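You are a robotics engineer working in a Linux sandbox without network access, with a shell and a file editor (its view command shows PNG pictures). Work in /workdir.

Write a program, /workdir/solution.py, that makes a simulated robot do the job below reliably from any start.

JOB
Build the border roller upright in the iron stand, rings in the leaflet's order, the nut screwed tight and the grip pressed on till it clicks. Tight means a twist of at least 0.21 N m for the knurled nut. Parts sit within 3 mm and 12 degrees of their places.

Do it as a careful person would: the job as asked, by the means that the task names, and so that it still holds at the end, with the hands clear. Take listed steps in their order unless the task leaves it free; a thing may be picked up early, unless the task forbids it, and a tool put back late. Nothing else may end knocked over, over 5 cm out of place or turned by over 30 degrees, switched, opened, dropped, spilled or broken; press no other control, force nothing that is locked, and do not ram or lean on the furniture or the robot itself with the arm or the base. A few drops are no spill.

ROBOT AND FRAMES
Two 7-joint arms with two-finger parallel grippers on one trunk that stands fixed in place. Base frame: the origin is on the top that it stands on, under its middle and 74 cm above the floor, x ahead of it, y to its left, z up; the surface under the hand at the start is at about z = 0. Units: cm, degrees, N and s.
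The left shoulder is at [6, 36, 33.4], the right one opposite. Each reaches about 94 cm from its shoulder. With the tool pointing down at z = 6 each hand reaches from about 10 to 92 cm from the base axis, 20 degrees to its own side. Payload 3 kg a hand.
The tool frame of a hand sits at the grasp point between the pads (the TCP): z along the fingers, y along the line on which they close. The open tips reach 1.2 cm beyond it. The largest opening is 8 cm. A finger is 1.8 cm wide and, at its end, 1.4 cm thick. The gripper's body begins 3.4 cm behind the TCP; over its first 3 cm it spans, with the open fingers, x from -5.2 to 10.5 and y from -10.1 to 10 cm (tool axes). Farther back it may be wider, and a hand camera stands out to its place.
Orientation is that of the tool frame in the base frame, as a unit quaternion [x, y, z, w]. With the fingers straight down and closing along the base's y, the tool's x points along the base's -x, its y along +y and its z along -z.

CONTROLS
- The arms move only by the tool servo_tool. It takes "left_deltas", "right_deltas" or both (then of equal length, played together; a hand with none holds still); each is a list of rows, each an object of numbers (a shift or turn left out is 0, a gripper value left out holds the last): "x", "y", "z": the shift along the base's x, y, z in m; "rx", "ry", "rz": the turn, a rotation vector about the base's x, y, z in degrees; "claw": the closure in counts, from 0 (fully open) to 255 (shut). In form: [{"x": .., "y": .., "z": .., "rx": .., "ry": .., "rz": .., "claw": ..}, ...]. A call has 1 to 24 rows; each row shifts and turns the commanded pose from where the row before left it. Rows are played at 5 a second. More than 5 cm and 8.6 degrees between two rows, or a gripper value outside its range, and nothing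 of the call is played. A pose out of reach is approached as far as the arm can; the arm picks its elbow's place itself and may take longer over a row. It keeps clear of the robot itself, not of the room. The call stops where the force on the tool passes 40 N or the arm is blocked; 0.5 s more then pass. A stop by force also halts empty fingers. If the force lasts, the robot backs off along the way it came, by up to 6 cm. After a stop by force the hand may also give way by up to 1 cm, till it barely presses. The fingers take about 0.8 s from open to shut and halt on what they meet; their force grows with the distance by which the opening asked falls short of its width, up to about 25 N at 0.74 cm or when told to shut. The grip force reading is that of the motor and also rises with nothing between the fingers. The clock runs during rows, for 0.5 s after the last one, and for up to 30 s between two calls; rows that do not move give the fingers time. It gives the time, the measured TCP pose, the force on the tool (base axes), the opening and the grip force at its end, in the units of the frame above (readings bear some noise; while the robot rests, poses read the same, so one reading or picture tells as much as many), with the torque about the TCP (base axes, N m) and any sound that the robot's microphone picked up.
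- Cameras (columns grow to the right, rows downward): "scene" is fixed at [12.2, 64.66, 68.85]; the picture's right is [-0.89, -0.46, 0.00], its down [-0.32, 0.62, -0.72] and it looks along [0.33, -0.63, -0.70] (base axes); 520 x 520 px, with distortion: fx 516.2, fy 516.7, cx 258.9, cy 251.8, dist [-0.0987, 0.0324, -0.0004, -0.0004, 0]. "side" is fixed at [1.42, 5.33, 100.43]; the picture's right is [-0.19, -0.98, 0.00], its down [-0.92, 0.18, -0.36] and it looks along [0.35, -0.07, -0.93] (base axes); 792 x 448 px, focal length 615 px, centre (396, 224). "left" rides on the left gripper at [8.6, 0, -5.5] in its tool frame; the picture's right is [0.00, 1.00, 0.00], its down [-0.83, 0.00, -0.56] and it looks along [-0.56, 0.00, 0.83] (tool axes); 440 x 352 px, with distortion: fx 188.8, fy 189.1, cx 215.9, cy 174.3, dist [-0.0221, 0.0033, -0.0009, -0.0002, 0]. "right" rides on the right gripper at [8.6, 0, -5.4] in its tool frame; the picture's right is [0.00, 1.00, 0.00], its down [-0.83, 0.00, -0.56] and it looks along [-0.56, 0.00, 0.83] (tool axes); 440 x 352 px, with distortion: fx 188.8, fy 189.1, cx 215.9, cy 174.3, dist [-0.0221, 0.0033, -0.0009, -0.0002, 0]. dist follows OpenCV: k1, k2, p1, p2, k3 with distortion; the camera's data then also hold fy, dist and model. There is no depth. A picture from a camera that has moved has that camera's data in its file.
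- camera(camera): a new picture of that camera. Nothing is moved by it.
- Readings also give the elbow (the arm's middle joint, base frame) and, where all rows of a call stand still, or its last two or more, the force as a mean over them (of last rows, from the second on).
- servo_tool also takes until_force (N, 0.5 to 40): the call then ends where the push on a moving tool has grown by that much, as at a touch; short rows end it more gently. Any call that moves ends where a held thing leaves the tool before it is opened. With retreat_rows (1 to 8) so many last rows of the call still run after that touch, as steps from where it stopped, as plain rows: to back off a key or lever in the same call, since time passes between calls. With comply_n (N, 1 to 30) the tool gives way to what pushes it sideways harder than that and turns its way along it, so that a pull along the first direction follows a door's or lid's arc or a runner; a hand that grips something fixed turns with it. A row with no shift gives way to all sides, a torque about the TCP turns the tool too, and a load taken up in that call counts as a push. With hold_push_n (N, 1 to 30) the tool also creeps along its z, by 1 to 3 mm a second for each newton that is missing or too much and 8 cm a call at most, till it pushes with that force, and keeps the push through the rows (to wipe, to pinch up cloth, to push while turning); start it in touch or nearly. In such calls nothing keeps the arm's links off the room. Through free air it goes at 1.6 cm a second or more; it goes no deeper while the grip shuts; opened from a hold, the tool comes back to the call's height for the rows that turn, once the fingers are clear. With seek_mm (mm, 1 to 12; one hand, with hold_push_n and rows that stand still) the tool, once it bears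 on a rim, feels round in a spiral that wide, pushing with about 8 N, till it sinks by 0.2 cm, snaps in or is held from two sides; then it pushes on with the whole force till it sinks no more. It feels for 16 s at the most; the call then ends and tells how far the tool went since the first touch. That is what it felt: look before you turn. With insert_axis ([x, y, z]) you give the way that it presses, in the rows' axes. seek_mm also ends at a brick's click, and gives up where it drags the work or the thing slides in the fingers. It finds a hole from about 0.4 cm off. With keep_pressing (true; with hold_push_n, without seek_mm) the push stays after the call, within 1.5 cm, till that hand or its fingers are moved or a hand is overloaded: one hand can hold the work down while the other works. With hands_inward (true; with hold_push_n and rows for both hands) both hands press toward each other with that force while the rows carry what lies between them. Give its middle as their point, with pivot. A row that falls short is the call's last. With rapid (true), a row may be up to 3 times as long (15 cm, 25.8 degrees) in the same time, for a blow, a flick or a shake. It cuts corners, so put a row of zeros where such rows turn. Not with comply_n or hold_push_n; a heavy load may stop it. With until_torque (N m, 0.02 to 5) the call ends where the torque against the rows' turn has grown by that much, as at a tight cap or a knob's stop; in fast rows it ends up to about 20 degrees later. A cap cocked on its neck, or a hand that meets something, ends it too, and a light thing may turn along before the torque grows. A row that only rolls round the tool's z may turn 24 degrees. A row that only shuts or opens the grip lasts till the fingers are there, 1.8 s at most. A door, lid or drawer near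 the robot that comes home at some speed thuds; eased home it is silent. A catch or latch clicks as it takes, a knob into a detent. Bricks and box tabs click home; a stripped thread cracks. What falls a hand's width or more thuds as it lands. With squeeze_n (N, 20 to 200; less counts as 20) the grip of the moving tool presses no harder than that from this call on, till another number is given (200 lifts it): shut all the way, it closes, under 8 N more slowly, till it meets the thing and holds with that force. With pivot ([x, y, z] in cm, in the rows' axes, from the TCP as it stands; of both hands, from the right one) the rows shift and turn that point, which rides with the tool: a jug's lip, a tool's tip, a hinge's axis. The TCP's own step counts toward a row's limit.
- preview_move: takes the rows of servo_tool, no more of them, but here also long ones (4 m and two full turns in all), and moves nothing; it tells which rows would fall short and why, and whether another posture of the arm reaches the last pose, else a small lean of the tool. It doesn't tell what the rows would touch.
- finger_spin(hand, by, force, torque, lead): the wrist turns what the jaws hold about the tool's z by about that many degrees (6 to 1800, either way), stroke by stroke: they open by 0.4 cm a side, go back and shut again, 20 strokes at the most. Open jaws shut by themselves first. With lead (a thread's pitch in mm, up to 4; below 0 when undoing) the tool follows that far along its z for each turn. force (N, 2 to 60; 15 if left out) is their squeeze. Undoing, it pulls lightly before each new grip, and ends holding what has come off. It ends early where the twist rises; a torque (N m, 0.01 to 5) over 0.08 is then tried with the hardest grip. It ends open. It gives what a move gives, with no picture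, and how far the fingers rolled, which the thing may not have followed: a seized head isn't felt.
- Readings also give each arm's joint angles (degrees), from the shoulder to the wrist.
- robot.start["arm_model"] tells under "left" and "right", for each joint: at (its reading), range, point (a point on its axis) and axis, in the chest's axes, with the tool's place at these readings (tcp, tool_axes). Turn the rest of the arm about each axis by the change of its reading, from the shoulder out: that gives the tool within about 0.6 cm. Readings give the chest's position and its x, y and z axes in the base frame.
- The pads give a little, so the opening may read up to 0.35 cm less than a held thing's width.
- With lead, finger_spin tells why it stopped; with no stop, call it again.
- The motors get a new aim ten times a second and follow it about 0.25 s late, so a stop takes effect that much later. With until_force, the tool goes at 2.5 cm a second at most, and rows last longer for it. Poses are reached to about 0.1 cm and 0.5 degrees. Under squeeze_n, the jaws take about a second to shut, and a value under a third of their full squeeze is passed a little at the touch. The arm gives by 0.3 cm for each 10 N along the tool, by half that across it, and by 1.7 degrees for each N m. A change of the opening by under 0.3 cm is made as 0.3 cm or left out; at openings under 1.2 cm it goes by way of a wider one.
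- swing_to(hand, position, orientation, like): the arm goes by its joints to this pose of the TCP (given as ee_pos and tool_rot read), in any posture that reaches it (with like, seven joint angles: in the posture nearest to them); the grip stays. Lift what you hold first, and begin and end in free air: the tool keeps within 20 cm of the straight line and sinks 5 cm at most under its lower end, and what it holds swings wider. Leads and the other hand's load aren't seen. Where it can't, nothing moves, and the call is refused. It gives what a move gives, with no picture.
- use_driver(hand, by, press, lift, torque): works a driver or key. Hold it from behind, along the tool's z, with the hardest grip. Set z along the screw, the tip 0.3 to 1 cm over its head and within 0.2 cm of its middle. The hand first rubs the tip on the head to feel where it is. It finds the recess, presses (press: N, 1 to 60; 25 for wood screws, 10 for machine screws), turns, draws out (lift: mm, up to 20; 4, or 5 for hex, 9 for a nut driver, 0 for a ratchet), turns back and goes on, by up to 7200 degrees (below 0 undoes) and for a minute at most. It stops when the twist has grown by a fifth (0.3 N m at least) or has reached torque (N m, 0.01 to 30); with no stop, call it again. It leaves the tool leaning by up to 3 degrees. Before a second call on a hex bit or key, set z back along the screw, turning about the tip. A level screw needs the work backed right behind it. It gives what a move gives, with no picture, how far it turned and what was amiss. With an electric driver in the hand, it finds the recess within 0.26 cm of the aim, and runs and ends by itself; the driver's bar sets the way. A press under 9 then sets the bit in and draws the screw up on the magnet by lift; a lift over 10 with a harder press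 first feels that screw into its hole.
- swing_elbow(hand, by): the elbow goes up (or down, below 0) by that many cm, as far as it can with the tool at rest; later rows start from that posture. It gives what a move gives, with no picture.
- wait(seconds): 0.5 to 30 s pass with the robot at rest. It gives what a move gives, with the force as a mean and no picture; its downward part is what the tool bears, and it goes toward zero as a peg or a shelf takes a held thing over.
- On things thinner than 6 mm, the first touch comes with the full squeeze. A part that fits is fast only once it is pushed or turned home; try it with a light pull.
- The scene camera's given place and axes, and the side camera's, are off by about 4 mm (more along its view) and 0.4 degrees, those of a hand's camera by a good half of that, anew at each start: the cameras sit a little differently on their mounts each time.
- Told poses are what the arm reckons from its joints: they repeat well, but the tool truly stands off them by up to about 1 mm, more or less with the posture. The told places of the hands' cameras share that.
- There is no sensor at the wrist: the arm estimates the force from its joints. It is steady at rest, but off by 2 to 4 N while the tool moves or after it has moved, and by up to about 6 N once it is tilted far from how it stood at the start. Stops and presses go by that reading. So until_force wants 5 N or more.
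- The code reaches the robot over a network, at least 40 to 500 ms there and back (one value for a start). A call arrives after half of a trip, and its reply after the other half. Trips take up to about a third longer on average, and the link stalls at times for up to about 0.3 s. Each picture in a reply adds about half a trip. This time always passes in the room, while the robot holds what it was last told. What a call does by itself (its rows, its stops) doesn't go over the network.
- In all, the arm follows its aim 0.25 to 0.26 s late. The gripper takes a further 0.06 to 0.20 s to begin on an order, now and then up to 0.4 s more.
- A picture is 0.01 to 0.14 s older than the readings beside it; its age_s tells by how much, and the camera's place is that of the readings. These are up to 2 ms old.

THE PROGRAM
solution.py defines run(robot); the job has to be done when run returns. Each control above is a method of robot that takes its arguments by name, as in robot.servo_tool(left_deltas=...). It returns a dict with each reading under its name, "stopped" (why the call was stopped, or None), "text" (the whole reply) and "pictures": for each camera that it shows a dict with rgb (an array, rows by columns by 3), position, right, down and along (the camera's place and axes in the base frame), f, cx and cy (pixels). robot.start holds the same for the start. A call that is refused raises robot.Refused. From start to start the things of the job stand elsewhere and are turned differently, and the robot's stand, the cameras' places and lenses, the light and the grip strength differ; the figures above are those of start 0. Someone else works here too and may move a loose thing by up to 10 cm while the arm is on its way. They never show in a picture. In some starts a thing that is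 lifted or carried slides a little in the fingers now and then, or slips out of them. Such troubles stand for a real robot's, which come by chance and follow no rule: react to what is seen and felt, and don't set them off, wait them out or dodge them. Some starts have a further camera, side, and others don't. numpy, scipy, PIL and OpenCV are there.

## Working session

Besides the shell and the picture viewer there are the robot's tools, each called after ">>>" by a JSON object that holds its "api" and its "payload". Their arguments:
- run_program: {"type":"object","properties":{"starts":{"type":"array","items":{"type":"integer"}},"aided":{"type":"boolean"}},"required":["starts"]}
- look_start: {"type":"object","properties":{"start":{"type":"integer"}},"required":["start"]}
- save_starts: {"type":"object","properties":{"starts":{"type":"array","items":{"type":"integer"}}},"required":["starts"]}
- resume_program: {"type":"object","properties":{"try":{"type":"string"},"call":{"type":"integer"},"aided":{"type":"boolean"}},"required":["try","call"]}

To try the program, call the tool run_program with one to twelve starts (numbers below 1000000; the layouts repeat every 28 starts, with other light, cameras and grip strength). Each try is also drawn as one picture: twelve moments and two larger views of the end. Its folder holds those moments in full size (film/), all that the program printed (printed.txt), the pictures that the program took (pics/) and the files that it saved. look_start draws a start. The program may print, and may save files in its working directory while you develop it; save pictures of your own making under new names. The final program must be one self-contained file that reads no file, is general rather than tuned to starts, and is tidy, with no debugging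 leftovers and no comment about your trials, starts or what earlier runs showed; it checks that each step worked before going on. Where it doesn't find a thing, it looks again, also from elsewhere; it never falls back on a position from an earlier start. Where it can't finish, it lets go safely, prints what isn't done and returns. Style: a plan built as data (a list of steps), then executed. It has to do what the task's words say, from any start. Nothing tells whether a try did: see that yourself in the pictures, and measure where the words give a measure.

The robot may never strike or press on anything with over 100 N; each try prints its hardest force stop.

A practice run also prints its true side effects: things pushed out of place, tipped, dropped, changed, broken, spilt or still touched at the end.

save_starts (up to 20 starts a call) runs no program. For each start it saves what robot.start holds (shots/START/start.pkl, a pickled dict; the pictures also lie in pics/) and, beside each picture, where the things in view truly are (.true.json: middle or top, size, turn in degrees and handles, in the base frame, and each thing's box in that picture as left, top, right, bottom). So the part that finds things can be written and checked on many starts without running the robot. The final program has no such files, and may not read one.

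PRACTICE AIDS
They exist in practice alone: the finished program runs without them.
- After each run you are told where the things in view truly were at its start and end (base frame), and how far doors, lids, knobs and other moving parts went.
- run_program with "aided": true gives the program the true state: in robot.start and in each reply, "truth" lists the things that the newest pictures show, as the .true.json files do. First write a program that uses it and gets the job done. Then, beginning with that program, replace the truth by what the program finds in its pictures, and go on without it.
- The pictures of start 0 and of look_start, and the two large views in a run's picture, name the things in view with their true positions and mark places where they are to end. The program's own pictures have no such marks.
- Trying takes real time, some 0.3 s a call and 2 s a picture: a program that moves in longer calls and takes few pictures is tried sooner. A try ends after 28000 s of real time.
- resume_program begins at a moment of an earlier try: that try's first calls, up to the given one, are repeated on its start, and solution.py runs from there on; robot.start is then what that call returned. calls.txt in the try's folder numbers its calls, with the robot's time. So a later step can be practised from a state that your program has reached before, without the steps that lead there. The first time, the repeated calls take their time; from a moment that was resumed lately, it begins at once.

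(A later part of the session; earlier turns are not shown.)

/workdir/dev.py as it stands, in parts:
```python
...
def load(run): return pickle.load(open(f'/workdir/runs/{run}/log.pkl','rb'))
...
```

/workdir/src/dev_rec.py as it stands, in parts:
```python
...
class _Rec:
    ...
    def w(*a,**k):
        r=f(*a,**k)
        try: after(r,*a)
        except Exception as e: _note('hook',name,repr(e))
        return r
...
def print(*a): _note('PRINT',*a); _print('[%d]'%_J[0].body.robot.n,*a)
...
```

```bash
cd /workdir && sed -n 1,330p src/40_job.py
```

```text
# ---------------------------------------------------------------- what is known

PARTS = ("spindle", *RING_COLOURS, *["flange"] * 2, *["spacer"] * 4, "nut", "grip")
WIDTHS = {"spindle": 1.2, "ring": 4.55, "flange": 4.3, "spacer": 3.5, "nut": 2.9, "grip": 2.5}
OPENINGS = {"spindle": 4.0, "ring": 6.2, "flange": 6.0, "spacer": 5.2, "nut": 4.6, "grip": 4.4}
SURVEY_SPOTS = (((45, 34), (45, 10), (26, 16)), ((22, 44), (50, 44), (50, 20), (46, 0), (16, 4)))
NUT_SEAT = 18.4
GRIP_SEAT = 19.5
SEATED = 0.35
PROBES = ((0, 0), (0.17, 0), (-0.17, 0), (0.34, 0), (-0.34, 0), (0, 0.16), (0, -0.16))


@dataclass
class Hold:
    hand: str
    part: Part
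    in_hand: Pose


class Job:
    """What is known of the workplace and the parts, and the looking that keeps it true."""

    def __init__(self, robot):
        self.body = Body(robot)
        self.body.room.things = self.obstacles
        self.mounts = {hand: Pose(np.zeros(3)) for hand in HANDS}
        self.whites = {hand: np.ones(3) for hand in HANDS}
        self.overview = []
        self.board = self.stand = self.order = self.hold = self.tower = None
        self.unbuilt, self.loose, self.rests, self.layers = list(PARTS), [], [], []
        self.hand = "left"
        self.clicked = False

    # ---- the room

    def ground(self, points, margin=0.0):
        """The height of the table, the board or the stand's plate under the points."""
        def over(pose, half):
            return (np.abs((np.asarray(points)[..., :2] - pose.pos[:2]) @ pose.rot[:2, :2]) < np.add(half, margin)).all(axis=-1)
        return BOARD_TOP * over(self.board, (BOARD_DEPTH / 2, BOARD_LENGTH / 2)) + PLATE_TOP * over(self.stand.pose, PLATE_HALF)

    def ground_for_parts(self, point):
        """The ground's height, or None on the leaflet, the stand's boss and other people's side of the table."""
        across, _, front = self.body.room.leaflet.inverse().apply([*point, 1.0])
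        if (abs(point[1] - self.board.pos[1]) > BOARD_LENGTH / 2 + 8 or (abs(across) < LEAFLET_WIDTH / 2 and front < 0)
                or np.linalg.norm(point - self.stand.pose.pos[:2]) < 3.5):
            return None
        return float(self.ground(point))

    def stack_top(self, layers=None):
        """The height over the spindle's foot at which the next part comes to rest."""
        return COLLAR_TOP + sum(SHAPES[kind_of(name)][-1].high for name, _ in (self.layers if layers is None else layers))

    def tower_cylinders(self, layers):
        x, y, foot = self.stand.pose.apply(PLATE_TOP * Z)
        tops = {1.5: COLLAR_TOP, 0.9: SPINDLE_LENGTH}
        for name, height in layers:
            tops[2.3 if kind_of(name) in DISCS[:3] else 1.5] = height + SHAPES[kind_of(name)][-1].high
        return [(x, y, radius, foot + top) for radius, top in tops.items()]

    def obstacles(self, without=None):
        things = self.rests + [cylinder for part in self.loose if part is not without for cylinder in part.cylinders()]
        things += self.stand.cylinders() if self.loose or self.tower else [(30, 0, 100, 4.5)]
        return things + (self.tower_cylinders(self.layers) if self.tower else [])

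    # ---- looking

    def look(self, hand, pose=None):
        if pose is not None:
            self.body.travel(hand, pose)
        picture = self.body.call("camera", camera=hand)["pictures"][hand]
        return View(picture, self.mounts[hand], self.body.pose(hand), self.body.opening(hand), self.whites[hand])

    def looks(self, hand, poses):
        """Views from those of the poses that the hand can get to."""
        self.body.park(OTHER[hand])
        return [self.look(hand, pose) for pose in poses if self.body.rate(hand, [[pose]], self.body.opening(hand))[0] > 1.5]

    def look_over(self, attempt):
        """Pairs of hands and views from above; each attempt looks from other places."""
        views = []
        for hand in (self.hand, OTHER[self.hand]):
            self.body.set_opening(hand, 8.0)
            spots = SURVEY_SPOTS[attempt % 2]
            strays = self.body.random.uniform(-1, 1, (len(spots), 3)) * [3, 3, 25] * (attempt > 0)
            poses = [viewing(np.array([x + dx, y * SIDE[hand] + dy, 0]), 37, yaw, CAMERA_PITCH)
                     for (x, y), (dx, dy, yaw) in zip(spots, strays)]
            views += [(hand, view) for view in self.looks(hand, poses)]
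            self.hand = hand
        return views

    def find_parts(self, needed=()):
        """Finds the stand and the parts that still lie about, looking from further places while one is missing."""
        found = []
        for attempt in range(4):
            views, self.overview = [view for _, view in self.overview or self.look_over(attempt)], []
            if attempt == 0:
                self.refit_stand(views)
            for view in views if self.tower else ():
                for x, y, radius, top in self.tower_cylinders(self.layers):
                    view.cover(np.vstack([circle(radius) + [x, y, z] for z in (7.0, top)]))
            missing = list((Counter(self.unbuilt) - Counter(part.name for part in found)).elements())
            found += detect(views, missing, (0, -62), (68, 58), self.ground_for_parts, found)
            names = [part.name for part in found]
            if len(found) == len(self.unbuilt) or (attempt and all(name in names for name in needed)):
                break
        self.loose = [self.laid_flat(part) for part in found]

    def refit_stand(self, views):
        """Follows the stand, should it have been moved."""
        here = judge("stand", fit_lying("stand", self.stand.pose, views), views)
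        if here.score < LEAST_SCORE["stand"] + 0.1:
            centre = self.stand.pose.pos[:2]
            here = max([here] + detect(views, ["stand"], centre - 14, centre + 14, lambda _: BOARD_TOP), key=lambda part: part.score)
        if here.score > 0.4:
            self.set_stand(here.pose)

    def set_stand(self, pose):
        self.stand = Part("stand", "stand", upright([*pose.pos[:2], BOARD_TOP], pose.yaw))
        if self.tower:
            self.tower = self.stand.pose.shifted(PLATE_TOP * Z)

    def laid_flat(self, part):
        """A disc that lies nearly flat on the ground does lie flat on it."""
        ground = float(self.ground(part.middle))
        if part.kind in DISCS and part.pose.tilt < 5 and abs(part.pose.pos[2] - ground) < 0.35:
            part.pose = Pose(np.array([*part.middle[:2], ground]), align(part.pose.axis, Z) @ part.pose.rot)
        return part

    def refit_loose(self, part, views):
        seen = judge(part.kind, fit_lying(part.kind, part.pose, views), views[-1:])
        if seen.name != part.name or seen.score < LEAST_SCORE[part.kind] - 0.05:
            raise Failed(f"the {title(part.name)} is no longer where it was seen")
        part.pose = self.laid_flat(seen).pose

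    def refit_held(self, view, least_slip=0.0):
        """Measures how the held part sits in the fingers now, and masks it in the view."""
        hold = self.hold
        if not self.still_held():
            raise Failed(f"the {title(hold.part.name)} has slipped out of the fingers")
        in_hand, _ = fit_held(hold.part.kind, hold.in_hand, view)
        if np.linalg.norm(in_hand.pos - hold.in_hand.pos) + angle_between(in_hand.axis, hold.in_hand.axis) / 30 > least_slip:
            hold.in_hand = in_hand
            self.take(hold)
        for solid in hold.part.shape:
            radius = max(solid.size, solid.size_at(solid.high)) * (1.42 if solid.square else 1) + 0.15
            view.cover((view.tool @ hold.in_hand).apply(np.vstack([circle(radius) + z * Z for z in (solid.low - 0.1, solid.high + 0.1)])))

    def refit_tower(self, view, layers=None):
        """Measures where the stud's tip stands, as this view's camera sees it."""
        layers = self.layers if layers is None else layers
        for slack in (0.15, 0.8):
            pose, score = fit_tower(layers, self.tower, [view], slack)
            if score > 0.45:
                self.tower = upright([*pose.apply(SPINDLE_LENGTH * Z)[:2], self.tower.pos[2]], self.tower.yaw)
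                return
        raise Failed("the spindle is not seen where it stood")

    def side_view(self, hand, height):
        """A look at the tower, from the given height over its foot up to the stud."""
        target = self.tower.apply(Z * (height + 0.35 * max(SPINDLE_LENGTH - height, 2)))
        self.body.set_opening(hand, 8.0)
        poses = [viewing(target, 18 + 0.35 * (SPINDLE_LENGTH - height), yaw, -25) for yaw in range(-120, 121, 20)]
        return self.look(hand, poses[self.easiest(hand, [[pose] for pose in poses])])

    # ---- holding

    def easiest(self, hand, sequences, **surroundings):
        """Which sequence of poses has room enough and asks for the least turning."""
        rooms = self.body.rate(hand, sequences, self.body.opening(hand), **surroundings)
        if rooms.max() < 0.3:
            raise Failed(f"the {hand} hand finds no room to work")
        here, natural = self.body.pose(hand).rot, tool_rotation(-35 * SIDE[hand])
        turning = [sum(np.linalg.norm(turn_vector(poses[0].rot @ rot.T)) for rot in (here, natural, natural)) for poses in sequences]
        return int(np.argmax(rooms.clip(None, 4) - np.array(turning) / 150 - 9 * (rooms < 0.3)))

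    def take(self, hold):
        balls = hold.part.balls()
        self.hold, self.body.load[hold.hand] = hold, np.c_[hold.in_hand.apply(balls[:, :3]), balls[:, 3]]

    def still_held(self):
        return abs(self.body.opening(self.hold.hand) - WIDTHS[self.hold.part.kind]) < 0.6

    def held_pose(self):
        return self.body.pose(self.hold.hand) @ self.hold.in_hand

    def tool_for(self, pose):
        """The tool pose that gives the held part that pose."""
        return pose @ self.hold.in_hand.inverse()

    def release(self):
        hold, self.hold = self.hold, None
        self.body.load[hold.hand] = np.zeros((0, 4))
        self.body.set_opening(hold.hand, OPENINGS[hold.part.kind])


def title(name):
    return name + " ring" if name in RING_COLOURS else name


def circle(radius):
    return turn(np.outer(np.arange(0, 360, 30), Z)) @ (radius * X)


# ---------------------------------------------------------------- picking up and laying down

TIP_GAP = 0.15
ROD_GRASP = {"spindle": 9.0, "grip": 3.7}
DISC_PITCHES = {0: 0.0, 18: 0.5, -18: 0.6, 35: 0.9}
GRASPS = {"spindle": {(180, 0): 0.0, (180, -12): 0.5},
          "grip": {(0, 30): 0.0, (0, 15): 0.2, (0, 45): 0.3, (180, -15): 0.7, (180, -30): 0.8, (180, 0): 0.9, (180, -45): 1.0, (0, 0): 1.2},
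          **{kind: {(yaw, pitch): cost for yaw in range(-180, 180, 15) for pitch, cost in DISC_PITCHES.items()} for kind in DISCS}}


def grasp_pose(job, part, yaw, pitch):
    """The tool pose that takes the part, and how far it had to be raised to keep the fingertips off the ground."""
    if part.kind in DISCS:
        reach = FINGER_REACH * np.cos(np.radians(pitch)) + FINGER_HALF * abs(np.sin(np.radians(pitch)))
        pose = Pose(part.pose.apply((reach + TIP_GAP) * Z), align(Z, part.pose.axis) @ tool_rotation(yaw, pitch))
    else:
        pose = Pose(part.pose.apply(ROD_GRASP[part.kind] * Z) + TIP_GAP * Z, tool_rotation(heading(part.pose.axis) + yaw, pitch))
    across = np.outer([-1, 1], [WIDTHS[part.kind] / 2, OPENINGS[part.kind] / 2 + 1.4]).ravel()
    tips = pose.apply(grid([-FINGER_HALF, FINGER_HALF], across, [FINGER_REACH]))
    lift = max(0.0, (job.ground(tips, 0.2) + TIP_GAP - tips[:, 2]).max())
    return pose.shifted(lift * Z), lift


def best_grasp(job, part, things):
    """(merit, room, hand, (yaw, pitch)) of the best way to take the part."""
    ways, options = GRASPS[part.kind], []
    poses, lifts = zip(*(grasp_pose(job, part, *way) for way in ways))
    for hand in sorted(HANDS, key=lambda hand: -SIDE[hand] * part.middle[1]):
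        rooms = job.body.rate(hand, [[pose.backed(9), pose.backed(4), pose] for pose in poses], OPENINGS[part.kind], things=things)
        far = np.linalg.norm(part.middle - job.body.arms[hand].shoulder)
        for (way, cost), pose, lift, room in zip(ways.items(), poses, lifts, rooms):
            awkward = abs(wrap(heading(pose.rot[:, 1]) - 90 + 30 * SIDE[hand])) / 300 + far / 80
            merit = min(room, 2.5) + 2 * min(room - 1, 0) - cost - awkward - 8 * lift * (part.kind in DISCS)
            options.append((merit + job.body.random.uniform(0, 0.05), room, hand, way))
        if max(options)[1] >= 2.5 and ways[max(options)[3]] == 0:
            break
    return max(options)


def pick_up(job, part):
    body = job.body
    _, room, hand, way = best_grasp(job, part, job.obstacles(part))
    if room < -0.5:
        raise Failed(f"there is no room to take the {title(part.name)}")
    job.hand = hand
    body.set_opening(hand, OPENINGS[part.kind])
    views = [job.look(hand, grasp_pose(job, part, *way)[0].backed(9))]
    job.refit_loose(part, views)
    body.line(hand, grasp_pose(job, part, *way)[0].backed(4))
    job.refit_loose(part, views + [job.look(hand)])
    grasp, _ = grasp_pose(job, part, *way)
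    body.settle(hand, grasp.backed(4.0), 0.1)
    if body.feel(hand, grasp, 0.4, 7.0) > 0.35:
        body.line(hand, grasp.backed(6))
        raise Failed(f"something is in the way of the fingers at the {title(part.name)}")
    in_hand = body.pose(hand).inverse() @ part.pose
    body.set_opening(hand, 0.0)
    job.take(Hold(hand, part, in_hand.shifted(-Y * in_hand.apply(Z * ROD_GRASP.get(part.kind, 0.5))[1])))
    if not job.still_held():
        job.release()
        body.line(hand, grasp.backed(6))
        raise Failed(f"the fingers missed the {title(part.name)}")
    job.loose.remove(part)
    body.line(hand, grasp.shifted(1.5 * Z), grasp.backed(6).shifted(1.5 * Z), step=1.5)


def fetch(job, name):
    """Takes up a part of that name, the easiest to get at."""
    if name not in [part.name for part in job.loose]:
        job.find_parts([name])
    parts = [part for part in job.loose if part.name == name]
    if not parts:
        raise Failed(f"the {title(name)} is nowhere to be seen")
    pick_up(job, max(parts, key=lambda part: best_grasp(job, part, job.obstacles(part))[0]) if parts[1:] else parts[0])


def lay_down(job):
    """Sets the held part on a free spot of the board, well away from the stand."""
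    body, hand, part = job.body, job.hold.hand, job.hold.part
    spots = job.board.apply(grid(np.arange(-11, 7, 2.0), span(38, 2), [0]))
    things = [(*thing[:3], 9) for thing in job.obstacles()] + [(*job.stand.pose.pos[:2], 11, 9)]
    options = []
    for yaw in range(0, 360, 45):
        rot = turn(Z * yaw) @ (np.eye(3) if part.kind in DISCS else part.pose.rot)
        origin = np.zeros(3) if part.kind in DISCS else 1.3 * Z - rot[:, 2] * ROD_GRASP[part.kind]
        balls = part.balls()
        gaps = (Room.distance_to(things, spots[:, None] + origin + balls[:, :3] @ rot.T) - balls[:, 3]).min(axis=1)
        merit = gaps.clip(None, 6) - np.linalg.norm(spots - body.pose(hand).pos, axis=1) / 25
        options += [Pose(spots[i] + origin, rot) for i in np.argsort(-merit)[:3]]
    goal = options[job.easiest(hand, [[job.tool_for(pose).shifted(5 * Z), job.tool_for(pose)] for pose in options])]
    job.refit_held(job.look(hand, job.tool_for(goal).shifted(5 * Z)))
    body.feel(hand, job.tool_for(goal).shifted(-0.1 * Z))
    part.pose = job.held_pose()
    job.release()
    body.line(hand, body.pose(hand).backed(6))
    job.loose.append(job.laid_flat(part))


# ---------------------------------------------------------------- the steps

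def clear_the_view(job):
    body = job.body
    for hand in HANDS:
        body.line(hand, body.pose(hand).shifted(Z * max(37 - body.pose(hand).pos[2], 0)))
    for hand in HANDS:
        body.park(hand)


def find_workplace(job):
    """Finds the stand, the board and the leaflet, and takes each camera's colour cast from the board."""
    for attempt in range(3):
        job.overview += job.look_over(attempt)
        views = [view for _, view in job.overview]
        for stand in detect(views, ["stand"], (15, -35), (60, 35), lambda _: BOARD_TOP):
            board = find_board(views, stand.pose.pos)
            sheet = find_leaflet(views, board)
            if min(agreement(SHAPES["board"], [board], views), agreement(SHAPES["leaflet"], [sheet], views)) < 0.35:
                continue
            job.board, job.body.room.board, job.body.room.leaflet = board, board.pos[:2], sheet
            job.set_stand(stand.pose)
            wood = board.apply(grid(span(BOARD_DEPTH / 2 - 2, 2), span(BOARD_LENGTH / 2 - 2, 2), [0]))
            for hand in HANDS:
                colour = np.median(np.vstack([view.colours(wood) for owner, view in job.overview if owner == hand]), axis=0)
                job.whites[hand] = (colour + 8) / np.exp(np.insert(TINTS["board"], 1, 0))
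```

```bash
cd /workdir && sed -n 331,800p src/40_job.py
```

```text
            return
    raise Failed("the stand, the board or the leaflet is not to be seen")


def calibrate_cameras(job):
    """Learns how each camera really sits on its hand, from several views of the stand."""
    for hand in (job.hand, OTHER[job.hand]):
        target = job.stand.pose.apply(BOSS_TOP * Z)
        angles = ((-60, 0, 16), (0, -10, 15), (60, 0, 16), (20, 45, 15), (-20, 20, 24))
        views = job.looks(hand, [viewing(target, distance, yaw - 40 * SIDE[hand], pitch) for yaw, pitch, distance in angles])
        pose = fit(SHAPES["stand"], job.stand.pose, views, (0.5, 0.5, 0.05), (0.05, 0.05, 3), reach=7, mount_slack=(0.25, 0.3))
        if len(views) < 3 or min(agreement(SHAPES["stand"], [pose], [view])[0] for view in views) < 0.3:
            raise Failed("the stand is not where it was seen")
        job.hand, job.mounts[hand] = hand, views[0].told.inverse() @ views[0].camera
        job.set_stand(pose)
    for hand, view in job.overview:
        view.camera, view.white = view.told @ job.mounts[hand], job.whites[hand]


def read_leaflet(job):
    sheet = job.body.room.leaflet
    for hand, aside, distance in ((job.hand, 7, 28), (OTHER[job.hand], 7, 28), (job.hand, 0, 31), (OTHER[job.hand], -3, 25)):
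        for view in job.looks(hand, [viewing(sheet.pos + [8, aside * SIDE[hand], 9], distance, 0, -25)]):
            seen = pivoted_fit(SHAPES["leaflet"], sheet, 0, [view], 0.3, 1, sheet.rot, shifts=grid(span(2, 0.2), span(2, 0.2), [0]))
            order, margin = read_order(view, seen)
            if margin > 0.3:
                job.order = order
                print("The leaflet's order of rings:", ", ".join(order))
                return
    raise Failed("the rings' order can't be read")


def find_all_parts(job):
    job.find_parts(PARTS)
    for spindle in [part for part in job.loose if part.kind == "spindle"]:
        job.rests = [(*spindle.pose.apply(along * Z)[:2], 2.2, 1.7) for along in (1.5, 14.8)]


def make_room(job):
    """Moves the parts that the finished stack would hem in."""
    tower = job.tower_cylinders([("flange", NUT_SEAT - 0.8)])
    for part in [part for part in job.loose if part.kind != "spindle"]:
        if np.linalg.norm(part.middle - job.stand.pose.pos) < 18 and best_grasp(job, part, job.obstacles(part) + tower)[1] < 1.0:
            if best_grasp(job, part, job.obstacles(part))[1] > 1.0:
                pick_up(job, part)
                lay_down(job)


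def erect_spindle(job):
    body = job.body
    fetch(job, "spindle")
    hand = job.hold.hand

    def over_socket(yaw, height):
        return job.tool_for(upright(job.stand.pose.apply(height * Z), job.stand.pose.yaw + yaw))

    def facing_socket(yaw):
        pose = over_socket(yaw, BOSS_TOP + 2.0)
        return pose.shifted(-9 * unit(pose.axis * [1, 1, 0]))

    def foot():
        return job.held_pose().pos[2] - job.stand.pose.pos[2]

    square = heading(job.hold.in_hand.inverse().rot[:, 1])
    yaws = [quarter - square for quarter in range(0, 360, 90)]
    things = [thing for thing in job.obstacles() if thing[3] < BOSS_TOP]
    yaw = yaws[job.easiest(hand, [[facing_socket(yaw), over_socket(yaw, PLATE_TOP), over_socket(yaw, PLATE_TOP).backed(7)]
                                  for yaw in yaws], things=things, load=np.zeros((0, 4)))]
    for _ in range(3):
        view = job.look(hand, facing_socket(yaw))
        job.refit_held(view)
        stand = fit_lying("stand", job.stand.pose, [view])
        if agreement(SHAPES["stand"], [stand], [view])[0] < 0.4:
            raise Failed("the stand is not where it was seen")
        job.set_stand(stand)
        body.line(hand, over_socket(yaw, BOSS_TOP + 1.5), over_socket(yaw, BOSS_TOP + 0.6))
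        job.refit_held(job.look(hand), 0.1)
        body.settle(hand, over_socket(yaw, BOSS_TOP + 0.5), 0.04)
        body.feel(hand, over_socket(yaw, PLATE_TOP - 0.2), 0.2)
        if foot() > PLATE_TOP + 0.3:
            body.press_down(hand, 8, 3, seek_mm=4)
        if foot() < PLATE_TOP + 0.3 and job.still_held():
            break
        body.line(hand, body.pose(hand).shifted(Z * (BOSS_TOP + 2 - foot())), step=1.0)
    else:
        raise Failed("the spindle doesn't go into the stand")
    standing = job.held_pose()
    job.release()
    job.unbuilt.remove("spindle")
    job.tower = upright([*standing.pos[:2], BOARD_TOP + PLATE_TOP], job.stand.pose.yaw)
    body.line(hand, body.pose(hand).backed(7))


def check_spindle(job):
    job.refit_tower(job.side_view(job.hand, COLLAR_TOP))


def facing_stud(job, pose, angle=26.0):
    """The pose, shifted so that the hand's camera sees the stud's tip past whatever the fingers hold."""
    return Pose(job.tower.apply(SPINDLE_LENGTH * Z) - pose.rot @ (CAMERA_PLACE + 13.5 * turn(-Y * angle) @ Z), pose.rot)


def put_on_stud(job, depth):
    """Lines the held part up with the stud and lowers it, to that height over the spindle's foot if it goes so far.

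    If it lands on the stud's tip, the hole is probed for, mostly along the line of sight, where a picture tells least."""
    body, hand, kind = job.body, job.hold.hand, job.hold.part.kind
    angle = 20.0 if kind == "grip" else 26.0

    def on_axis(yaw, height):
        return job.tool_for(upright(job.tower.apply(height * Z), job.tower.yaw + yaw))

    def height():
        return job.held_pose().pos[2] - job.tower.pos[2]

    yaws = list(range(0, 360, 90 if kind == "ring" else 20))
    things = [thing for thing in job.obstacles() if thing[3] < BOSS_TOP + 1] + job.tower_cylinders(job.layers)[2:] * (kind == "grip")
    for _ in range(2):
        yaw = yaws[job.easiest(hand, [[facing_stud(job, on_axis(yaw, 0), angle), on_axis(yaw, SPINDLE_LENGTH + 2), on_axis(yaw, depth)]
                                      for yaw in yaws], things=things, load=np.zeros((0, 4)))]
        view = job.look(hand, facing_stud(job, on_axis(yaw, 0), angle))
        job.refit_held(view)
        job.refit_tower(view)
        body.line(hand, body.pose(hand).shifted(Z * max(SPINDLE_LENGTH + 1.5 - height(), 0)),
                  on_axis(yaw, SPINDLE_LENGTH + 1.5), on_axis(yaw, SPINDLE_LENGTH + 0.6), step=2.0)
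        across = unit(view.tool.rot[:, 1] * [1, 1, 0])
        for deeper, aside in PROBES:
            job.refit_held(job.look(hand), 0.15)
            offset = deeper * np.cross(across, Z) + aside * across
            body.settle(hand, on_axis(yaw, SPINDLE_LENGTH + 0.5).shifted(offset), 0.04)
            body.feel(hand, on_axis(yaw, depth).shifted(offset), 0.2)
            if not job.still_held() or height() < SPINDLE_LENGTH - 0.6:
                return
            body.line(hand, body.pose(hand).shifted(0.7 * Z))
        body.line(hand, body.pose(hand).shifted(2 * Z))
    raise Failed(f"the {title(job.hold.part.name)} doesn't go onto the stud")


def leave_on_spindle(job):
    """Lets go of the threaded part and takes the fingers away."""
    body, hand, name = job.body, job.hold.hand, job.hold.part.name
    job.layers.append((name, job.held_pose().pos[2] - job.tower.pos[2]))
    job.unbuilt.remove(name)
    job.release()
    pose = body.pose(hand)
    body.line(hand, pose.backed(6) if name == "grip" else pose.shifted(Z * (job.tower.pos[2] + SPINDLE_LENGTH + 3.5 - pose.pos[2])))


def measure_top_part(job):
    """Measures and notes the height of the part that went on last; gives how far it is above its seat."""
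    name, seat = job.layers[-1][0], job.stack_top(job.layers[:-1])
    for job.hand in (job.hand, OTHER[job.hand]):
        height, score = height_on_spindle(name, job.tower, seat, job.side_view(job.hand, seat))
        if score > 0.4:
            job.layers[-1] = name, seat if height < seat + SEATED else height
            return height - seat
    job.unbuilt.append(name)
    job.find_parts([name])
    if [part.name for part in job.loose].count(name) == job.unbuilt.count(name):
        job.layers.pop()
    else:
        job.unbuilt.remove(name)
    raise Failed(f"the {title(name)} is not to be seen on the spindle")


def thread(job, place):
    """Puts the part for that place in the stack on the spindle, and sees that it slides down to its seat."""
    name = stack_order(job)[place]
    if len(job.layers) == place:
        fetch(job, name)
        put_on_stud(job, max(job.stack_top() + 0.15, SHAFT_END - 0.2 if kind_of(name) == "ring" else 16.6))
        leave_on_spindle(job)
    for _ in range(3):
        if measure_top_part(job) < (1.6 if name == "nut" else SEATED):
            return
        if name != "nut":
            reseat(job)
    raise Failed(f"the {title(name)} doesn't slide down the spindle")


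def stack_order(job):
    return ["flange", *[name for colour in job.order for name in (colour, "spacer")][:-1], "flange", "nut", "grip"]


def reach_down_axis(job, height, opening):
    """Brings the fingers straight down over the stud till the tool is at that height over the spindle's foot."""
    body, hand = job.body, job.hand
    body.set_opening(hand, opening)
    rots = [tool_rotation(yaw) for yaw in range(-90, 91, 15)]
    top = max(SPINDLE_LENGTH, job.layers[-1][1] + SHAPES[kind_of(job.layers[-1][0])][-1].high)
    rot = rots[job.easiest(hand, [[Pose(job.tower.apply((top + 4) * Z), rot)] for rot in rots])]
    job.refit_tower(job.look(hand, facing_stud(job, Pose(Z, rot)).shifted((top - SPINDLE_LENGTH) * Z)))
    body.line(hand, Pose(job.tower.apply((top + 2.2) * Z), rot))
    body.settle(hand, Pose(job.tower.apply((top + 2.0) * Z), rot), 0.04)
    return body.feel(hand, Pose(job.tower.apply(height * Z), rot))


def reseat(job):
    """Lifts a disc that is caught at the top of the shaft, and threads it again."""
    body, hand, (name, height) = job.body, job.hand, job.layers[-1]
    kind = kind_of(name)
    reach_down_axis(job, max(height + FINGER_REACH + TIP_GAP, SPINDLE_LENGTH - PALM_DEPTH + 0.3), OPENINGS[kind])
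    pose = job.tower.backed(-height)
    body.set_opening(hand, 0.0)
    job.take(Hold(hand, Part(kind, name, pose), body.pose(hand).inverse() @ pose))
    job.unbuilt.append(job.layers.pop()[0])
    if job.still_held():
        body.feel(hand, body.pose(hand).shifted(Z * (SPINDLE_LENGTH + 1.5 - height)))
        put_on_stud(job, max(job.stack_top() + 0.15, SHAFT_END - 0.2))
    leave_on_spindle(job)


def tighten_nut(job):
    """Spins the nut down till the twist has risen well over the 0.21 N m asked for, three times running."""
    body, hand, tight = job.body, job.hand, 0
    lowest = NUT_SEAT + FINGER_REACH + 0.25
    reach_down_axis(job, job.layers[-1][1] + FINGER_REACH + 0.25, OPENINGS["nut"])
    if abs(body.set_opening(hand, 0.0) - WIDTHS["nut"]) < 0.4:
        for _ in range(10):
            reply = body.call("finger_spin", hand=hand, by=720, force=25, torque=0.33, lead=1.25)
            tight = tight + 1 if reply["stopped"] else 0
            if tight == 3:
                break
            pose = body.pose(hand)
            body.settle(hand, Pose(job.tower.apply(Z * max(pose.pos[2] - job.tower.pos[2], lowest)), align(pose.axis, -Z) @ pose.rot), 0.1)
    body.set_opening(hand, OPENINGS["nut"])
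    body.line(hand, body.pose(hand).shifted(5 * Z))
    if measure_top_part(job) > SEATED or tight < 3:
        raise Failed("the nut is not tight on the flange")


def mount_grip(job):
    body = job.body
    if job.layers[-1][0] != "grip":
        fetch(job, "grip")
        body.sounds.clear()
        put_on_stud(job, GRIP_SEAT - 0.3)
        press_till_click(job, (9, 13, 17))
        leave_on_spindle(job)
    if measure_top_part(job) > 1.0:
        raise Failed("the grip is not on the stud")


def press_till_click(job, forces):
    for force in (*forces, None):
        job.clicked = any(word in sound for sound in job.body.sounds for word in ("snap", "click"))
        if job.clicked or force is None:
            return
        job.body.press_down(job.hand, force)


def press_grip_home(job):
    """Presses on the grip's top with shut fingers, unless it has clicked already."""
    if not job.clicked:
        reach_down_axis(job, GRIP_SEAT + GRIP_LENGTH + FINGER_REACH - 0.3, 0.0)
        press_till_click(job, (12, 18, 24, 30, 30))
        job.body.line(job.hand, job.body.pose(job.hand).shifted(4 * Z))
    if not job.clicked:
        raise Failed("the grip did not click")


def withdraw(job):
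    for hand in (job.hand, OTHER[job.hand]):
        job.body.park(hand)


# ---------------------------------------------------------------- the plan

@dataclass(frozen=True)
class Step:
    """action(job, *arguments) does the step and checks it, or raises Failed."""
    aim: str
    action: object
    arguments: tuple = ()
    attempts: int = 5


def build_plan():
    discs = ["the lower flange"] + [f"{kind} {number}" for number in range(1, 6) for kind in ("ring", "spacer")][:-1] + ["the upper flange"]
    return [Step("clear the view", clear_the_view),
            Step("find the stand, the board and the leaflet", find_workplace, attempts=2),
            Step("calibrate the hands' cameras", calibrate_cameras),
            Step("read the leaflet", read_leaflet, attempts=2),
            Step("find the parts", find_all_parts),
            Step("make room round the stand", make_room),
            Step("set the spindle in the stand", erect_spindle),
            Step("see that the spindle stands", check_spindle),
            *[Step(f"thread {disc}", thread, (place,)) for place, disc in enumerate(discs)],
            Step("set the nut on the stud", thread, (len(discs),)),
            Step("screw the nut tight", tighten_nut, attempts=3),
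            Step("set the grip on the stud", mount_grip),
            Step("press the grip on till it clicks", press_grip_home, attempts=2),
            Step("take the hands clear", withdraw)]


def empty_hands(job):
    if job.hold and job.still_held():
        lay_down(job)
    if job.hold:
        job.release()


def carry_out(job, step):
    """Tries the step; before each further attempt the hands are emptied and everything is looked for anew."""
    for attempt in range(step.attempts):
        try:
            if attempt:
                empty_hands(job)
                job.overview = []
                if job.stand:
                    job.find_parts()
            step.action(job, *step.arguments)
            return True
        except Failed as failure:
            print(f"Trying to {step.aim}: {failure}.")
    return False


def run(robot):
    job, plan = Job(robot), build_plan()
    for number, step in enumerate(plan):
        if not carry_out(job, step):
            for action in (empty_hands, withdraw):
                with suppress(Failed):
                    action(job)
            print("Not done:", "; ".join(step.aim for step in plan[number:]))
            return
    print("The border roller is built.")
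```

```bash
cd /workdir && cat src/dev_rec.py && cat dev.py && cat show.py && cat lay.py && ls runs/022 runs/022/* | head -60
```

```text
import pickle as _pickle, time as _time, sys as _sys, traceback as _tb
np.set_printoptions(precision=2,suppress=True,linewidth=200)
_J=[None]; PROBE=True
_NAME={'blue':'bar ring','red':'dot ring','green':'leaf ring','yellow':'diamond ring','purple':'cross ring','flange':'metal flange','spacer':'wooden spacer','nut':'knurled nut','grip':'wooden grip','spindle':'roller spindle','stand':'iron stand'}
def _plain(o):
    if isinstance(o,Pose): return ('Pose',o.pos,o.rot)
    if isinstance(o,Part): return ('Part',o.kind,o.name,_plain(o.pose),o.score)
    if isinstance(o,Hold): return ('Hold',o.hand,_plain(o.part),_plain(o.in_hand))
    if isinstance(o,dict): return {k:_plain(v) for k,v in o.items()}
    if isinstance(o,list): return [_plain(v) for v in o]
    return o
def _snap():
    j=_J[0]
    return _plain({**{k:v for k,v in vars(j).items() if k not in('body','overview')},'leaflet':j.body.room.leaflet}) if j else None
def _where():
    f=_sys._getframe(2); out=[]
    while f and f.f_code.co_name not in('carry_out','_run'):
        if not f.f_code.co_name.startswith(('_','<')) and f.f_code.co_name not in('call','look','looks','g','w'): out.append(f.f_code.co_name)
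        f=f.f_back
    return '/'.join(out[::-1])
class _Rec:
    def __init__(s,robot):
        s._r=robot; s.start=robot.start; s.Refused=robot.Refused; s.log=[]; s.state=dict(robot.start); s.n=0; s.calls=[]
    def __getattr__(s,name):
        f=getattr(s._r,name)
        def g(**k):
            r=f(**k); s.n+=1; s.state.update(r); tag=_where()
            s.calls.append((s.n,name,k,{a:b for a,b in r.items() if a not in('pictures',)},tag))
            if name=='camera': s.log.append({**s.state,'cam':k['camera'],'tag':tag,'call':s.n,'job':_snap()})
            heard=[l for l in r['text'].split('\n') if l.startswith('heard')]
            if heard or r.get('stopped'): _note('   [%d]'%s.n,tag,heard,r.get('fingers rolled',''),r.get('strokes',''),[(t['yaw']) for t in r.get('truth') or [] if name=='finger_spin' and t['name'] in('knurled nut','roller spindle','iron stand')],(r.get('stopped') or '')[:130].replace('the force on the tool changed by as much as was asked; the commanded pose now lies on the row','touch')[:110],r.get(_J[0].hand+'_force'))
            return r
        return g
_notes=[]
def _note(*a): _notes.append(' '.join(str(x) for x in a))
def _true(job,name,near):
    c=[t for t in job.body.state.get('truth') or [] if t['name']==_NAME[name]]
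    return min(c,key=lambda t:np.linalg.norm(np.array(t['centre'])-near)) if c else None
def _wrap(owner,name,after):
    f=owner[name] if isinstance(owner,dict) else getattr(owner,name)
    def w(*a,**k):
        r=f(*a,**k)
        try: after(r,*a)
        except Exception as e: _note('hook',name,repr(e))
        return r
    if isinstance(owner,dict): owner[name]=w
    else: setattr(owner,name,w)
def _err(job,name,p):
    t=_true(job,name,p); return '' if t is None else 'err %s yaw %s tilt %s'%(p-t['centre'],t['yaw'],t['tilt'])
_wrap(Job,'__init__',lambda r,j,*a:_J.__setitem__(0,j))
_wrap(Job,'refit_loose',lambda r,j,p,v:_note('  loose',p.name,p.middle,'tilt %.0f'%p.pose.tilt,_err(j,p.name,p.middle)))
_wrap(Job,'refit_held',lambda r,j,*a:_note('  held',j.hold.in_hand.pos,j.hold.in_hand.axis,'tilt %.1f yaw %.0f'%(j.held_pose().tilt,j.held_pose().yaw),_err(j,j.hold.part.name,j.held_pose().apply(Z*j.hold.part.shape[-1].high/2))))
_wrap(Job,'refit_tower',lambda r,j,*a:_note('  tower',j.tower.pos,_err(j,'spindle',j.tower.apply(10.5*Z))))
_wrap(Job,'find_parts',lambda r,j,*a:_note('  parts',len(j.loose),'of',len(j.unbuilt),[(p.name,round(float(p.score),2)) for p in j.loose],'stand',j.stand.pose.pos))
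_wrap(globals(),'fit_held',lambda r,*a:_note('  fit_held score %.2f'%r[1]))
_wrap(globals(),'fit_tower',lambda r,*a:_note('  fit_tower score %.2f tilt %.1f'%(r[1],r[0].tilt)))
_wrap(globals(),'judge',lambda r,*a:_note('  judge %s %.2f'%(r.name,r.score)) if _sys._getframe(2).f_code.co_name in('refit_loose','refit_stand','erect_spindle') else None)
_wrap(globals(),'best_grasp',lambda r,j,p,t:_note('  grasp',p.name,p.middle,'merit %.1f room %.1f'%r[:2],*r[2:]))
_wrap(globals(),'height_on_spindle',lambda r,n,s,low,v:_note('  seat',n,'%.2f score %.2f'%(r[0]-low,r[1]),_err(_J[0],n,s.apply(Z*(r[0]+SHAPES[kind_of(n)][-1].high/2)))))
_wrap(globals(),'put_on_stud',lambda r,j,d:_note('  lowered to %.2f of %.2f'%(j.held_pose().pos[2]-j.tower.pos[2],d),j.body.state[j.hand+'_force']))
_wrap(globals(),'read_order',lambda r,*a:_note('  order',r))
def _probe(job):
    b=job.body; h=job.hand
    def rel():
        n=_true(job,'nut',Z); s=_true(job,'spindle',Z); st=_true(job,'stand',Z); return (round(wrap(n['yaw']-s['yaw'])),st and st['yaw']) if n and s else None
    def sweep_(tag,d,n):
        out=[]
        for i in range(n):
            r=b.call('servo_tool',**{h+'_deltas':[{'rz':-float(d)},{'x':0.}]}); out.append((r[h+'_moment'][2],rel()))
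        _note('  probe',tag,r[h+'_finger_force'],' '.join('%.2f%s'%(m,'/%d'%q[0] if q else '') for m,q in out),rel())
    reach_down_axis(job,NUT_SEAT+1.45,4.6); sweep_('free',5,3)
    b.set_opening(h,0); sweep_('tight',4,7); sweep_('undo',-8,10); sweep_('redo',5,20)
    b.set_opening(h,4.6); b.line(h,b.pose(h).shifted(5*Z))
_carry=carry_out
def carry_out(job,step):
    _note('STEP',step.aim,'call',job.body.robot.n,'clock %.0f cpu %.0f real %.0f'%(job.body.state['clock'],_time.process_time()-_T[0],_time.time()-_T[1])); ok=_carry(job,step)
    if ok and PROBE and step.action is tighten_nut: _probe(job)
    return ok
_print=print
def print(*a): _note('PRINT',*a); _print('[%d]'%_J[0].body.robot.n,*a)
_run=run; _T=[0,0]
def run(robot):
    rec=_Rec(robot); _T[:]=_time.process_time(),_time.time()
    try: _run(rec)
    except Exception: _note(_tb.format_exc()); raise
    finally:
        _pickle.dump(rec.log,open('log.pkl','wb')); _pickle.dump(rec.calls,open('calls.pkl','wb')); _pickle.dump(robot.start,open('start.pkl','wb'))
        open('notes.txt','w').write('\n'.join(_notes)+'\n')
        _print('calls %d pictures %d clock %.0f cpu %.0f real %.0f'%(rec.n,len(rec.log),rec.state['clock'],_time.process_time()-_T[0],_time.time()-_T[1]))
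import pickle,glob,time,sys,cv2,numpy as np
from show import mont,lab
for _f in sorted(glob.glob('/workdir/src/[0-9]*.py')): exec(compile(open(_f).read(),_f,'exec'))
np.set_printoptions(precision=2,suppress=True,linewidth=200)
NOMOUNT=Pose(np.zeros(3))
def load(run): return pickle.load(open(f'/workdir/runs/{run}/log.pkl','rb'))
def toolpose(d,h=None):
    h=h or d['cam']; return Pose(np.array(d[h+'_ee_pos'],float),Rotation.from_quat(d[h+'_tool_rot']).as_matrix())
def mkview(d,mounts=None):
    h=d['cam']; return View(d['pictures'][h],(mounts or {}).get(h,NOMOUNT),toolpose(d),d[h+'_width'])
def truth(d,name): return [t for t in d['truth'] if t['name']==name]
def standpose(t): return upright([*t['centre'][:2],.6],t['yaw'])
def calib(L,hand):
    ds=[d for d in L if d['cam']==hand and d['tag']=='stand']; V=[mkview(d) for d in ds]; g=standpose(truth(ds[0],'iron stand')[0])
    p=fit(SHAPES['stand'],g,V,(.5,.5,.05),(.05,.05,3),reach=7,mount_slack=(.25,.3))
    return V[0].told.inverse()@V[0].camera,p,V
def overlay(v,items,size=None,k=4,centre=None,gamma=.75):
    im=cv2.resize(v.rgb,None,fx=k,fy=k,interpolation=cv2.INTER_CUBIC); im=(255*(im/255.)**gamma).astype(np.uint8); allp=[]
    for (shape,pose),col in zip(items,[(0,255,255),(255,0,255),(0,255,0)]*9):
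        p,_=v.edges(shape,pose)
        if not len(p): continue
        px=(v.project(pose.apply(p))+.5)*k-.5; allp.append(px)
        for q in px.round().astype(int): cv2.circle(im,tuple(map(int,q)),1,col,-1)
    if size:
        c=((v.project(centre)+.5)*k if centre is not None else (allp[0].min(0)+allp[0].max(0))/2 if allp else np.array([220.,176])*k)
        im=cv2.getRectSubPix(im,size,tuple(map(float,c.round())))
    return im
def mounts(run):
    M=pickle.load(open('/workdir/tmp/mounts.pkl','rb')); return {h:Pose(*m) for h,m in M[run if run in M else '009_start0'].items()}
KIND={'metal flange':'flange','wooden spacer':'spacer','knurled nut':'nut','wooden grip':'grip','roller spindle':'spindle','iron stand':'stand'}
def kind(name): return KIND.get(name,'ring' if name.endswith(' ring') else None)
def truepose(t):
    k=kind(t['name']); c=np.array(t['centre'],float)
    if k=='grip' and t['tilt']>45:
        d=turn(Z*t['yaw'])@X; return Pose(c+2.8*d,align(Z,-d))
    if k=='grip': return upright(c-2.8*Z)
    if k=='spindle': return Pose(c+10.5*Y,turn(X*90)) if t['tilt']>45 else upright(c-10.5*Z,t['yaw'])
    if k=='stand': return standpose(t)
    r=turn(-Y*(t['tilt'] if c[2]<3 else 0))@turn(Z*t['yaw']); return Pose(c-r[:,2]*SHAPES[k][0].high/2,r)
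def nearest(d,name,p): return min(truth(d,name),key=lambda t:np.linalg.norm(np.array(t['centre'])-p))
def tune(name,cases,params,rounds=2):
    """cases: (guess,views,shift,twist); params: list of (list of (solid index, field), step)"""
    def ev(shape): return np.mean([agreement(shape,[fit(shape,g,V,a,b,reach=3)],V)[0] for g,V,a,b in cases])
    shape=SHAPES[name]; best=ev(shape)
    for r in range(rounds):
        for fields,step in params:
            for sg in (1,-1):
                while True:
                    s=list(shape)
                    for i,f in fields: s[i]=replace(s[i],**{f:round(getattr(s[i],f)+sg*step/(1+r),3)})
                    v=ev(tuple(s))
                    if v<=best: break
                    best,shape=v,tuple(s)
    print(name,'%.3f'%best,[(s.low,s.high,s.size,s.top_size,s.bore) for s in shape]); return shape
def unplain(o):
    if isinstance(o,tuple) and o and isinstance(o[0],str):
        if o[0]=='Pose': return Pose(o[1],o[2])
        if o[0]=='Part': return Part(o[1],o[2],unplain(o[3]),o[4])
        if o[0]=='Hold': return Hold(o[1],unplain(o[2]),unplain(o[3]))
    if isinstance(o,dict): return {k:unplain(v) for k,v in o.items()}
    if isinstance(o,list): return [unplain(v) for v in o]
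    return o
class _R: pass
def jobof(d,run):
    r=_R(); r.start=pickle.load(open(f'/workdir/runs/{run}/start.pkl','rb')); j=Job(r); s=unplain(d['job'])
    j.body.room.leaflet=s.pop('leaflet'); vars(j).update(s); j.body.state.update({k:v for k,v in d.items() if k!='job'})
    if j.board: j.body.room.board=j.board.pos[:2]
    if j.hold: j.take(j.hold)
    return j
def viewof(d,mount=None):
    h=d['cam']; s=unplain(d['job']); return View(d['pictures'][h],mount or s['mounts'][h],toolpose(d),d[h+'_width'],s['whites'][h])
def listing(L): print('\n'.join('%d [%d] %s %s %s'%(i,d['call'],d['cam'],d['tag'],d['job']['hold'][2][2] if d['job']['hold'] else '') for i,d in enumerate(L)))
import pickle,sys,cv2,numpy as np
def mont(ims,c,out='/workdir/tmp/a.png'):
    sh=max(i.shape[0] for i in ims),max(i.shape[1] for i in ims)
    ims=[cv2.copyMakeBorder(i,0,sh[0]-i.shape[0],0,sh[1]-i.shape[1],0) for i in ims]
    while len(ims)%c: ims.append(ims[0]*0)
    cv2.imwrite(out,np.vstack([np.hstack(ims[i:i+c]) for i in range(0,len(ims),c)])[...,::-1])
def lab(im,t):
    im=np.ascontiguousarray(im).copy(); cv2.putText(im,str(t),(4,16),0,.55,(255,0,255),2); return im
if __name__=='__main__':
    L=pickle.load(open(sys.argv[1]+'/log.pkl','rb'))
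    if len(sys.argv)<3: print([(i,d['cam'],d['tag']) for i,d in enumerate(L)]); sys.exit()
    k=float(sys.argv[3]); c=int(sys.argv[4])
    mont([lab(cv2.resize(L[i]['pictures'][L[i]['cam']]['rgb'],None,fx=k,fy=k,interpolation=cv2.INTER_CUBIC),f"{i} {L[i]['tag']}") for i in eval(sys.argv[2])],c)
import json,glob,pickle,os
import numpy as np
def things(s):
    th={}
    for f in glob.glob(f'/workdir/shots/{s}/pics/*.true.json'):
        for t in json.load(open(f))['things']:
            th[(t['name'],tuple(t['centre']))]=t
    return [t for k,t in sorted(th.items())]
if __name__=='__main__':
  import matplotlibls: cannot access 'runs/022': No such file or directory
ls: cannot access 'runs/022/*': No such file or directory
```

```bash
cd /workdir && ls runs | tr '\n' ' '; echo; cat runs/022_start83/notes.txt | grep -n -A60 "STEP thread spacer 4\|STEP thread spacer 3" | tail -70 | cut -c1-220
```

```text
003_start4 004_start0 005_start0 007_start0 008_start0 009_start0 010_start0 011_start0 012_start0 013_start0 014_start0 015_start0 016_start0 017_start0 018_start0 019_start0 020_start30 020_start37 020_start45 020_start48 020_start52 020_start55 021_start0 022_start58 022_start59 022_start61 022_start65 022_start69 022_start73 022_start76 022_start77 022_start78 022_start80 022_start81 022_start83 
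148:STEP thread spacer 3 call 278 clock 590 cpu 57 real 658
149-  grasp spacer [12.32 25.97  0.4 ] merit -0.7 room 1.0 right (105, -18)
150-  grasp spacer [43.03 21.86  1.  ] merit 1.8 room 4.2 left (0, 0)
151-  grasp spacer [43.03 21.86  1.  ] merit 1.8 room 4.2 left (0, 0)
152-  judge spacer 0.82
153-  loose spacer [42.94 21.78  1.  ] tilt 0 err [ 0.04 -0.02  0.  ] yaw 86.0 tilt 0
154-  judge spacer 0.78
155-  loose spacer [42.91 21.76  1.  ] tilt 0 err [ 0.01 -0.04 -0.  ] yaw 86.0 tilt 0
156-  fit_held score 0.77
157-  held [-0.03 -0.02  1.25] [ 0.01 -0.   -1.  ] tilt 0.9 yaw -24 err [ 0.04 -0.01  0.05] yaw 62.0 tilt 0
158-  fit_tower score 0.68 tilt 0.1
159-  tower [45.38  4.35  1.6 ] err [ 0.08 -0.05  0.  ] yaw -14.0 tilt 0
160-  fit_held score 0.80
161-  held [-0.03 -0.02  1.25] [ 0.01 -0.   -1.  ] tilt 0.5 yaw -24 err [ 0.07 -0.07  0.13] yaw 62.0 tilt 0
162-  lowered to 16.53 of 16.60 [1.6, -1.3, 2.4]
163-  seat spacer 0.06 score 0.73 err [ 0.08 -0.05  0.06] yaw 63.0 tilt 0
164-STEP thread ring 4 call 303 clock 637 cpu 59 real 703
165-  grasp yellow [22.44 17.29  1.2 ] merit 1.7 room 5.8 right (30, 0)
166-  judge yellow 0.79
167-  loose yellow [22.25 17.29  1.2 ] tilt 0 err [-0.15 -0.01  0.  ] yaw -60.0 tilt 0
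168-  judge yellow 0.78
169-  loose yellow [22.25 17.28  1.2 ] tilt 0 err [-0.15 -0.02  0.  ] yaw -60.0 tilt 0
170-  fit_held score 0.79
171-  held [-0.11  0.08  1.4 ] [ 0.03 -0.   -1.  ] tilt 2.3 yaw 76 err [-0.05  0.05  0.07] yaw -14.0 tilt 1
172-  fit_tower score 0.67 tilt 0.1
173-  tower [45.27  4.38  1.6 ] err [-0.03 -0.02  0.  ] yaw -14.0 tilt 0
174-  fit_held score 0.77
175-  held [-0.11  0.08  1.4 ] [ 0.03 -0.   -1.  ] tilt 0.0 yaw 76 err [-0.11  0.03  0.04] yaw -14.0 tilt 2
176-  lowered to 17.75 of 17.70 [0.4, 1.7, -0.7]
177-  seat yellow -0.12 score 0.78 err [-0.03 -0.02 -0.02] yaw -14.0 tilt 0
178:STEP thread spacer 4 call 324 clock 683 cpu 60 real 746
179-  grasp spacer [12.32 25.97  0.4 ] merit -0.7 room 1.0 right (105, -18)
180-  judge spacer 0.79
181-  loose spacer [12.28 25.92  0.4 ] tilt 0 err [-0.02 -0.08  0.  ] yaw -100.0 tilt 0
182-PRINT Trying to thread spacer 4: the right hand fell short on its way (None).
183-  judge stand 0.76
184-  parts 5 of 5 [('spacer', 0.86), ('grip', 0.72), ('purple', 0.87), ('flange', 0.8), ('nut', 0.77)] stand [45.32  4.49  0.6 ]
185-  grasp spacer [12.28 25.99  0.4 ] merit -0.8 room 1.1 right (150, -18)
186-  judge spacer 0.78
187-  loose spacer [12.32 25.96  0.4 ] tilt 0 err [ 0.02 -0.04 -0.  ] yaw -100.0 tilt 0
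188-PRINT Trying to thread spacer 4: the right hand fell short on its way (None).
189-  judge stand 0.76
190-  parts 5 of 5 [('spacer', 0.87), ('grip', 0.7), ('purple', 0.87), ('flange', 0.8), ('nut', 0.76)] stand [45.3  4.5  0.6]
191-  grasp spacer [12.29 25.99  0.4 ] merit -0.8 room 1.1 right (150, -18)
192-  judge spacer 0.77
193-  loose spacer [12.35 25.96  0.4 ] tilt 0 err [ 0.05 -0.04 -0.  ] yaw -100.0 tilt 0
194-PRINT Trying to thread spacer 4: the right hand fell short on its way (None).
195-  judge stand 0.75
196-  parts 5 of 5 [('spacer', 0.87), ('grip', 0.7), ('purple', 0.87), ('flange', 0.8), ('nut', 0.77)] stand [45.32  4.49  0.6 ]
197-  grasp spacer [12.31 25.99  0.4 ] merit -0.8 room 1.0 right (105, -18)
198-  judge spacer 0.80
199-  loose spacer [12.28 25.94  0.4 ] tilt 0 err [-0.02 -0.06 -0.  ] yaw -100.0 tilt 0
200-PRINT Trying to thread spacer 4: the right hand fell short on its way (None).
201-  judge stand 0.76
202-  parts 5 of 5 [('spacer', 0.87), ('grip', 0.71), ('purple', 0.87), ('flange', 0.8), ('nut', 0.76)] stand [45.34  4.46  0.6 ]
203-  grasp spacer [12.29 25.98  0.4 ] merit -0.8 room 1.0 right (105, -18)
204-  judge spacer 0.78
205-  loose spacer [12.29 25.95  0.4 ] tilt 0 err [-0.01 -0.05  0.  ] yaw -100.0 tilt 0
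206-PRINT Trying to thread spacer 4: the right hand fell short on its way (None).
207-PRINT Not done: thread spacer 4; thread ring 5; thread the upper flange; set the nut on the stud; screw the nut tight; set the grip on the stud; press the grip on till it clicks; take the hands clear
```

```bash
cd /workdir && cat > t_calls.py <<'E'
import pickle,sys,numpy as np
C=pickle.load(open(f'/workdir/runs/{sys.argv[1]}/calls.pkl','rb'))
a,b=int(sys.argv[2]),int(sys.argv[3])
for n,name,k,r,tag in C:
    if a<=n<=b:
        h='left' if 'left_deltas' in k or k.get('hand')=='left' or k.get('camera')=='left' else 'right'
        rows=k.get(h+'_deltas',[]); s=np.sum([[w.get(c,0)*100 for c in 'xyz'] for w in rows],axis=0) if rows else ''
        print(n,name,h,tag[-40:],len(rows),np.round(s,1) if rows else '',r.get(h+'_ee_pos'),r.get(h+'_joint angles'),r.get(h+'_force'),r.get('stopped'))
        if len(sys.argv)>4: print('    ',[l for l in r['text'].split('\n') if not l.startswith(('left_','right_','chest','clock','truth'))][:6])
E
python3 t_calls.py 022_start83 325 331 v | cut -c1-600
```

```text
325 servo_tool right thread/fetch/pick_up/set_opening 2 [0. 0. 0.] [39.67, -0.38, 27.31] [-5.9, -21.4, 57.5, 150.0, 37.8, 20.6, -19.7] [1.0, 1.9, 0.4] None
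     ["right joints allow a turn about the tool's z of: [160.0, -260.0]"]
326 servo_tool right thread/fetch/pick_up/travel/line/play 14 [-26.6  23.7 -17.2] [13.01, 23.31, 10.12] [38.2, 35.0, 39.6, 125.0, -45.6, 16.0, 7.8] [0.2, -1.5, 0.5] None
     ["right joints allow a turn about the tool's z of: [30.0, -70.0]"]
327 camera right thread/fetch/pick_up 0  None None None None
     ['taken']
328 servo_tool right thread/fetch/pick_up/line/play 4 [-0.4  1.4 -4.7] [12.96, 23.55, 9.27] [39.4, 36.3, 38.4, 124.0, -46.5, 15.6, 7.9] [-0.5, -1.0, 2.2] None
     ["right hand out of reach, approached as far as the arm can: row 1 (row 1: the arm would meet the robot's body; short by 1.5 cm and 0.0 degrees)", "right joints allow a turn about the tool's z of: [20.0, -50.0]"]
329 servo_tool right find_parts/look_over/set_opening 2 [0. 0. 0.] [12.94, 23.52, 9.24] [39.5, 36.3, 38.3, 124.1, -46.6, 15.5, 8.0] [-0.8, -1.0, 1.8] None
     ["right joints allow a turn about the tool's z of: [20.0, -50.0]"]
330 servo_tool right find_parts/look_over/travel/line/play 22 [ 36.1 -57.5  18.4] [49.08, -34.05, 27.65] [-21.7, 5.5, 24.3, 118.7, -0.5, 90.6, 3.5] [-0.9, -0.6, 0.5] None
     ["right joints allow a turn about the tool's z of: [110.0, -210.0]"]
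331 camera right find_parts/look_over 0  None None None None
     ['taken']
```

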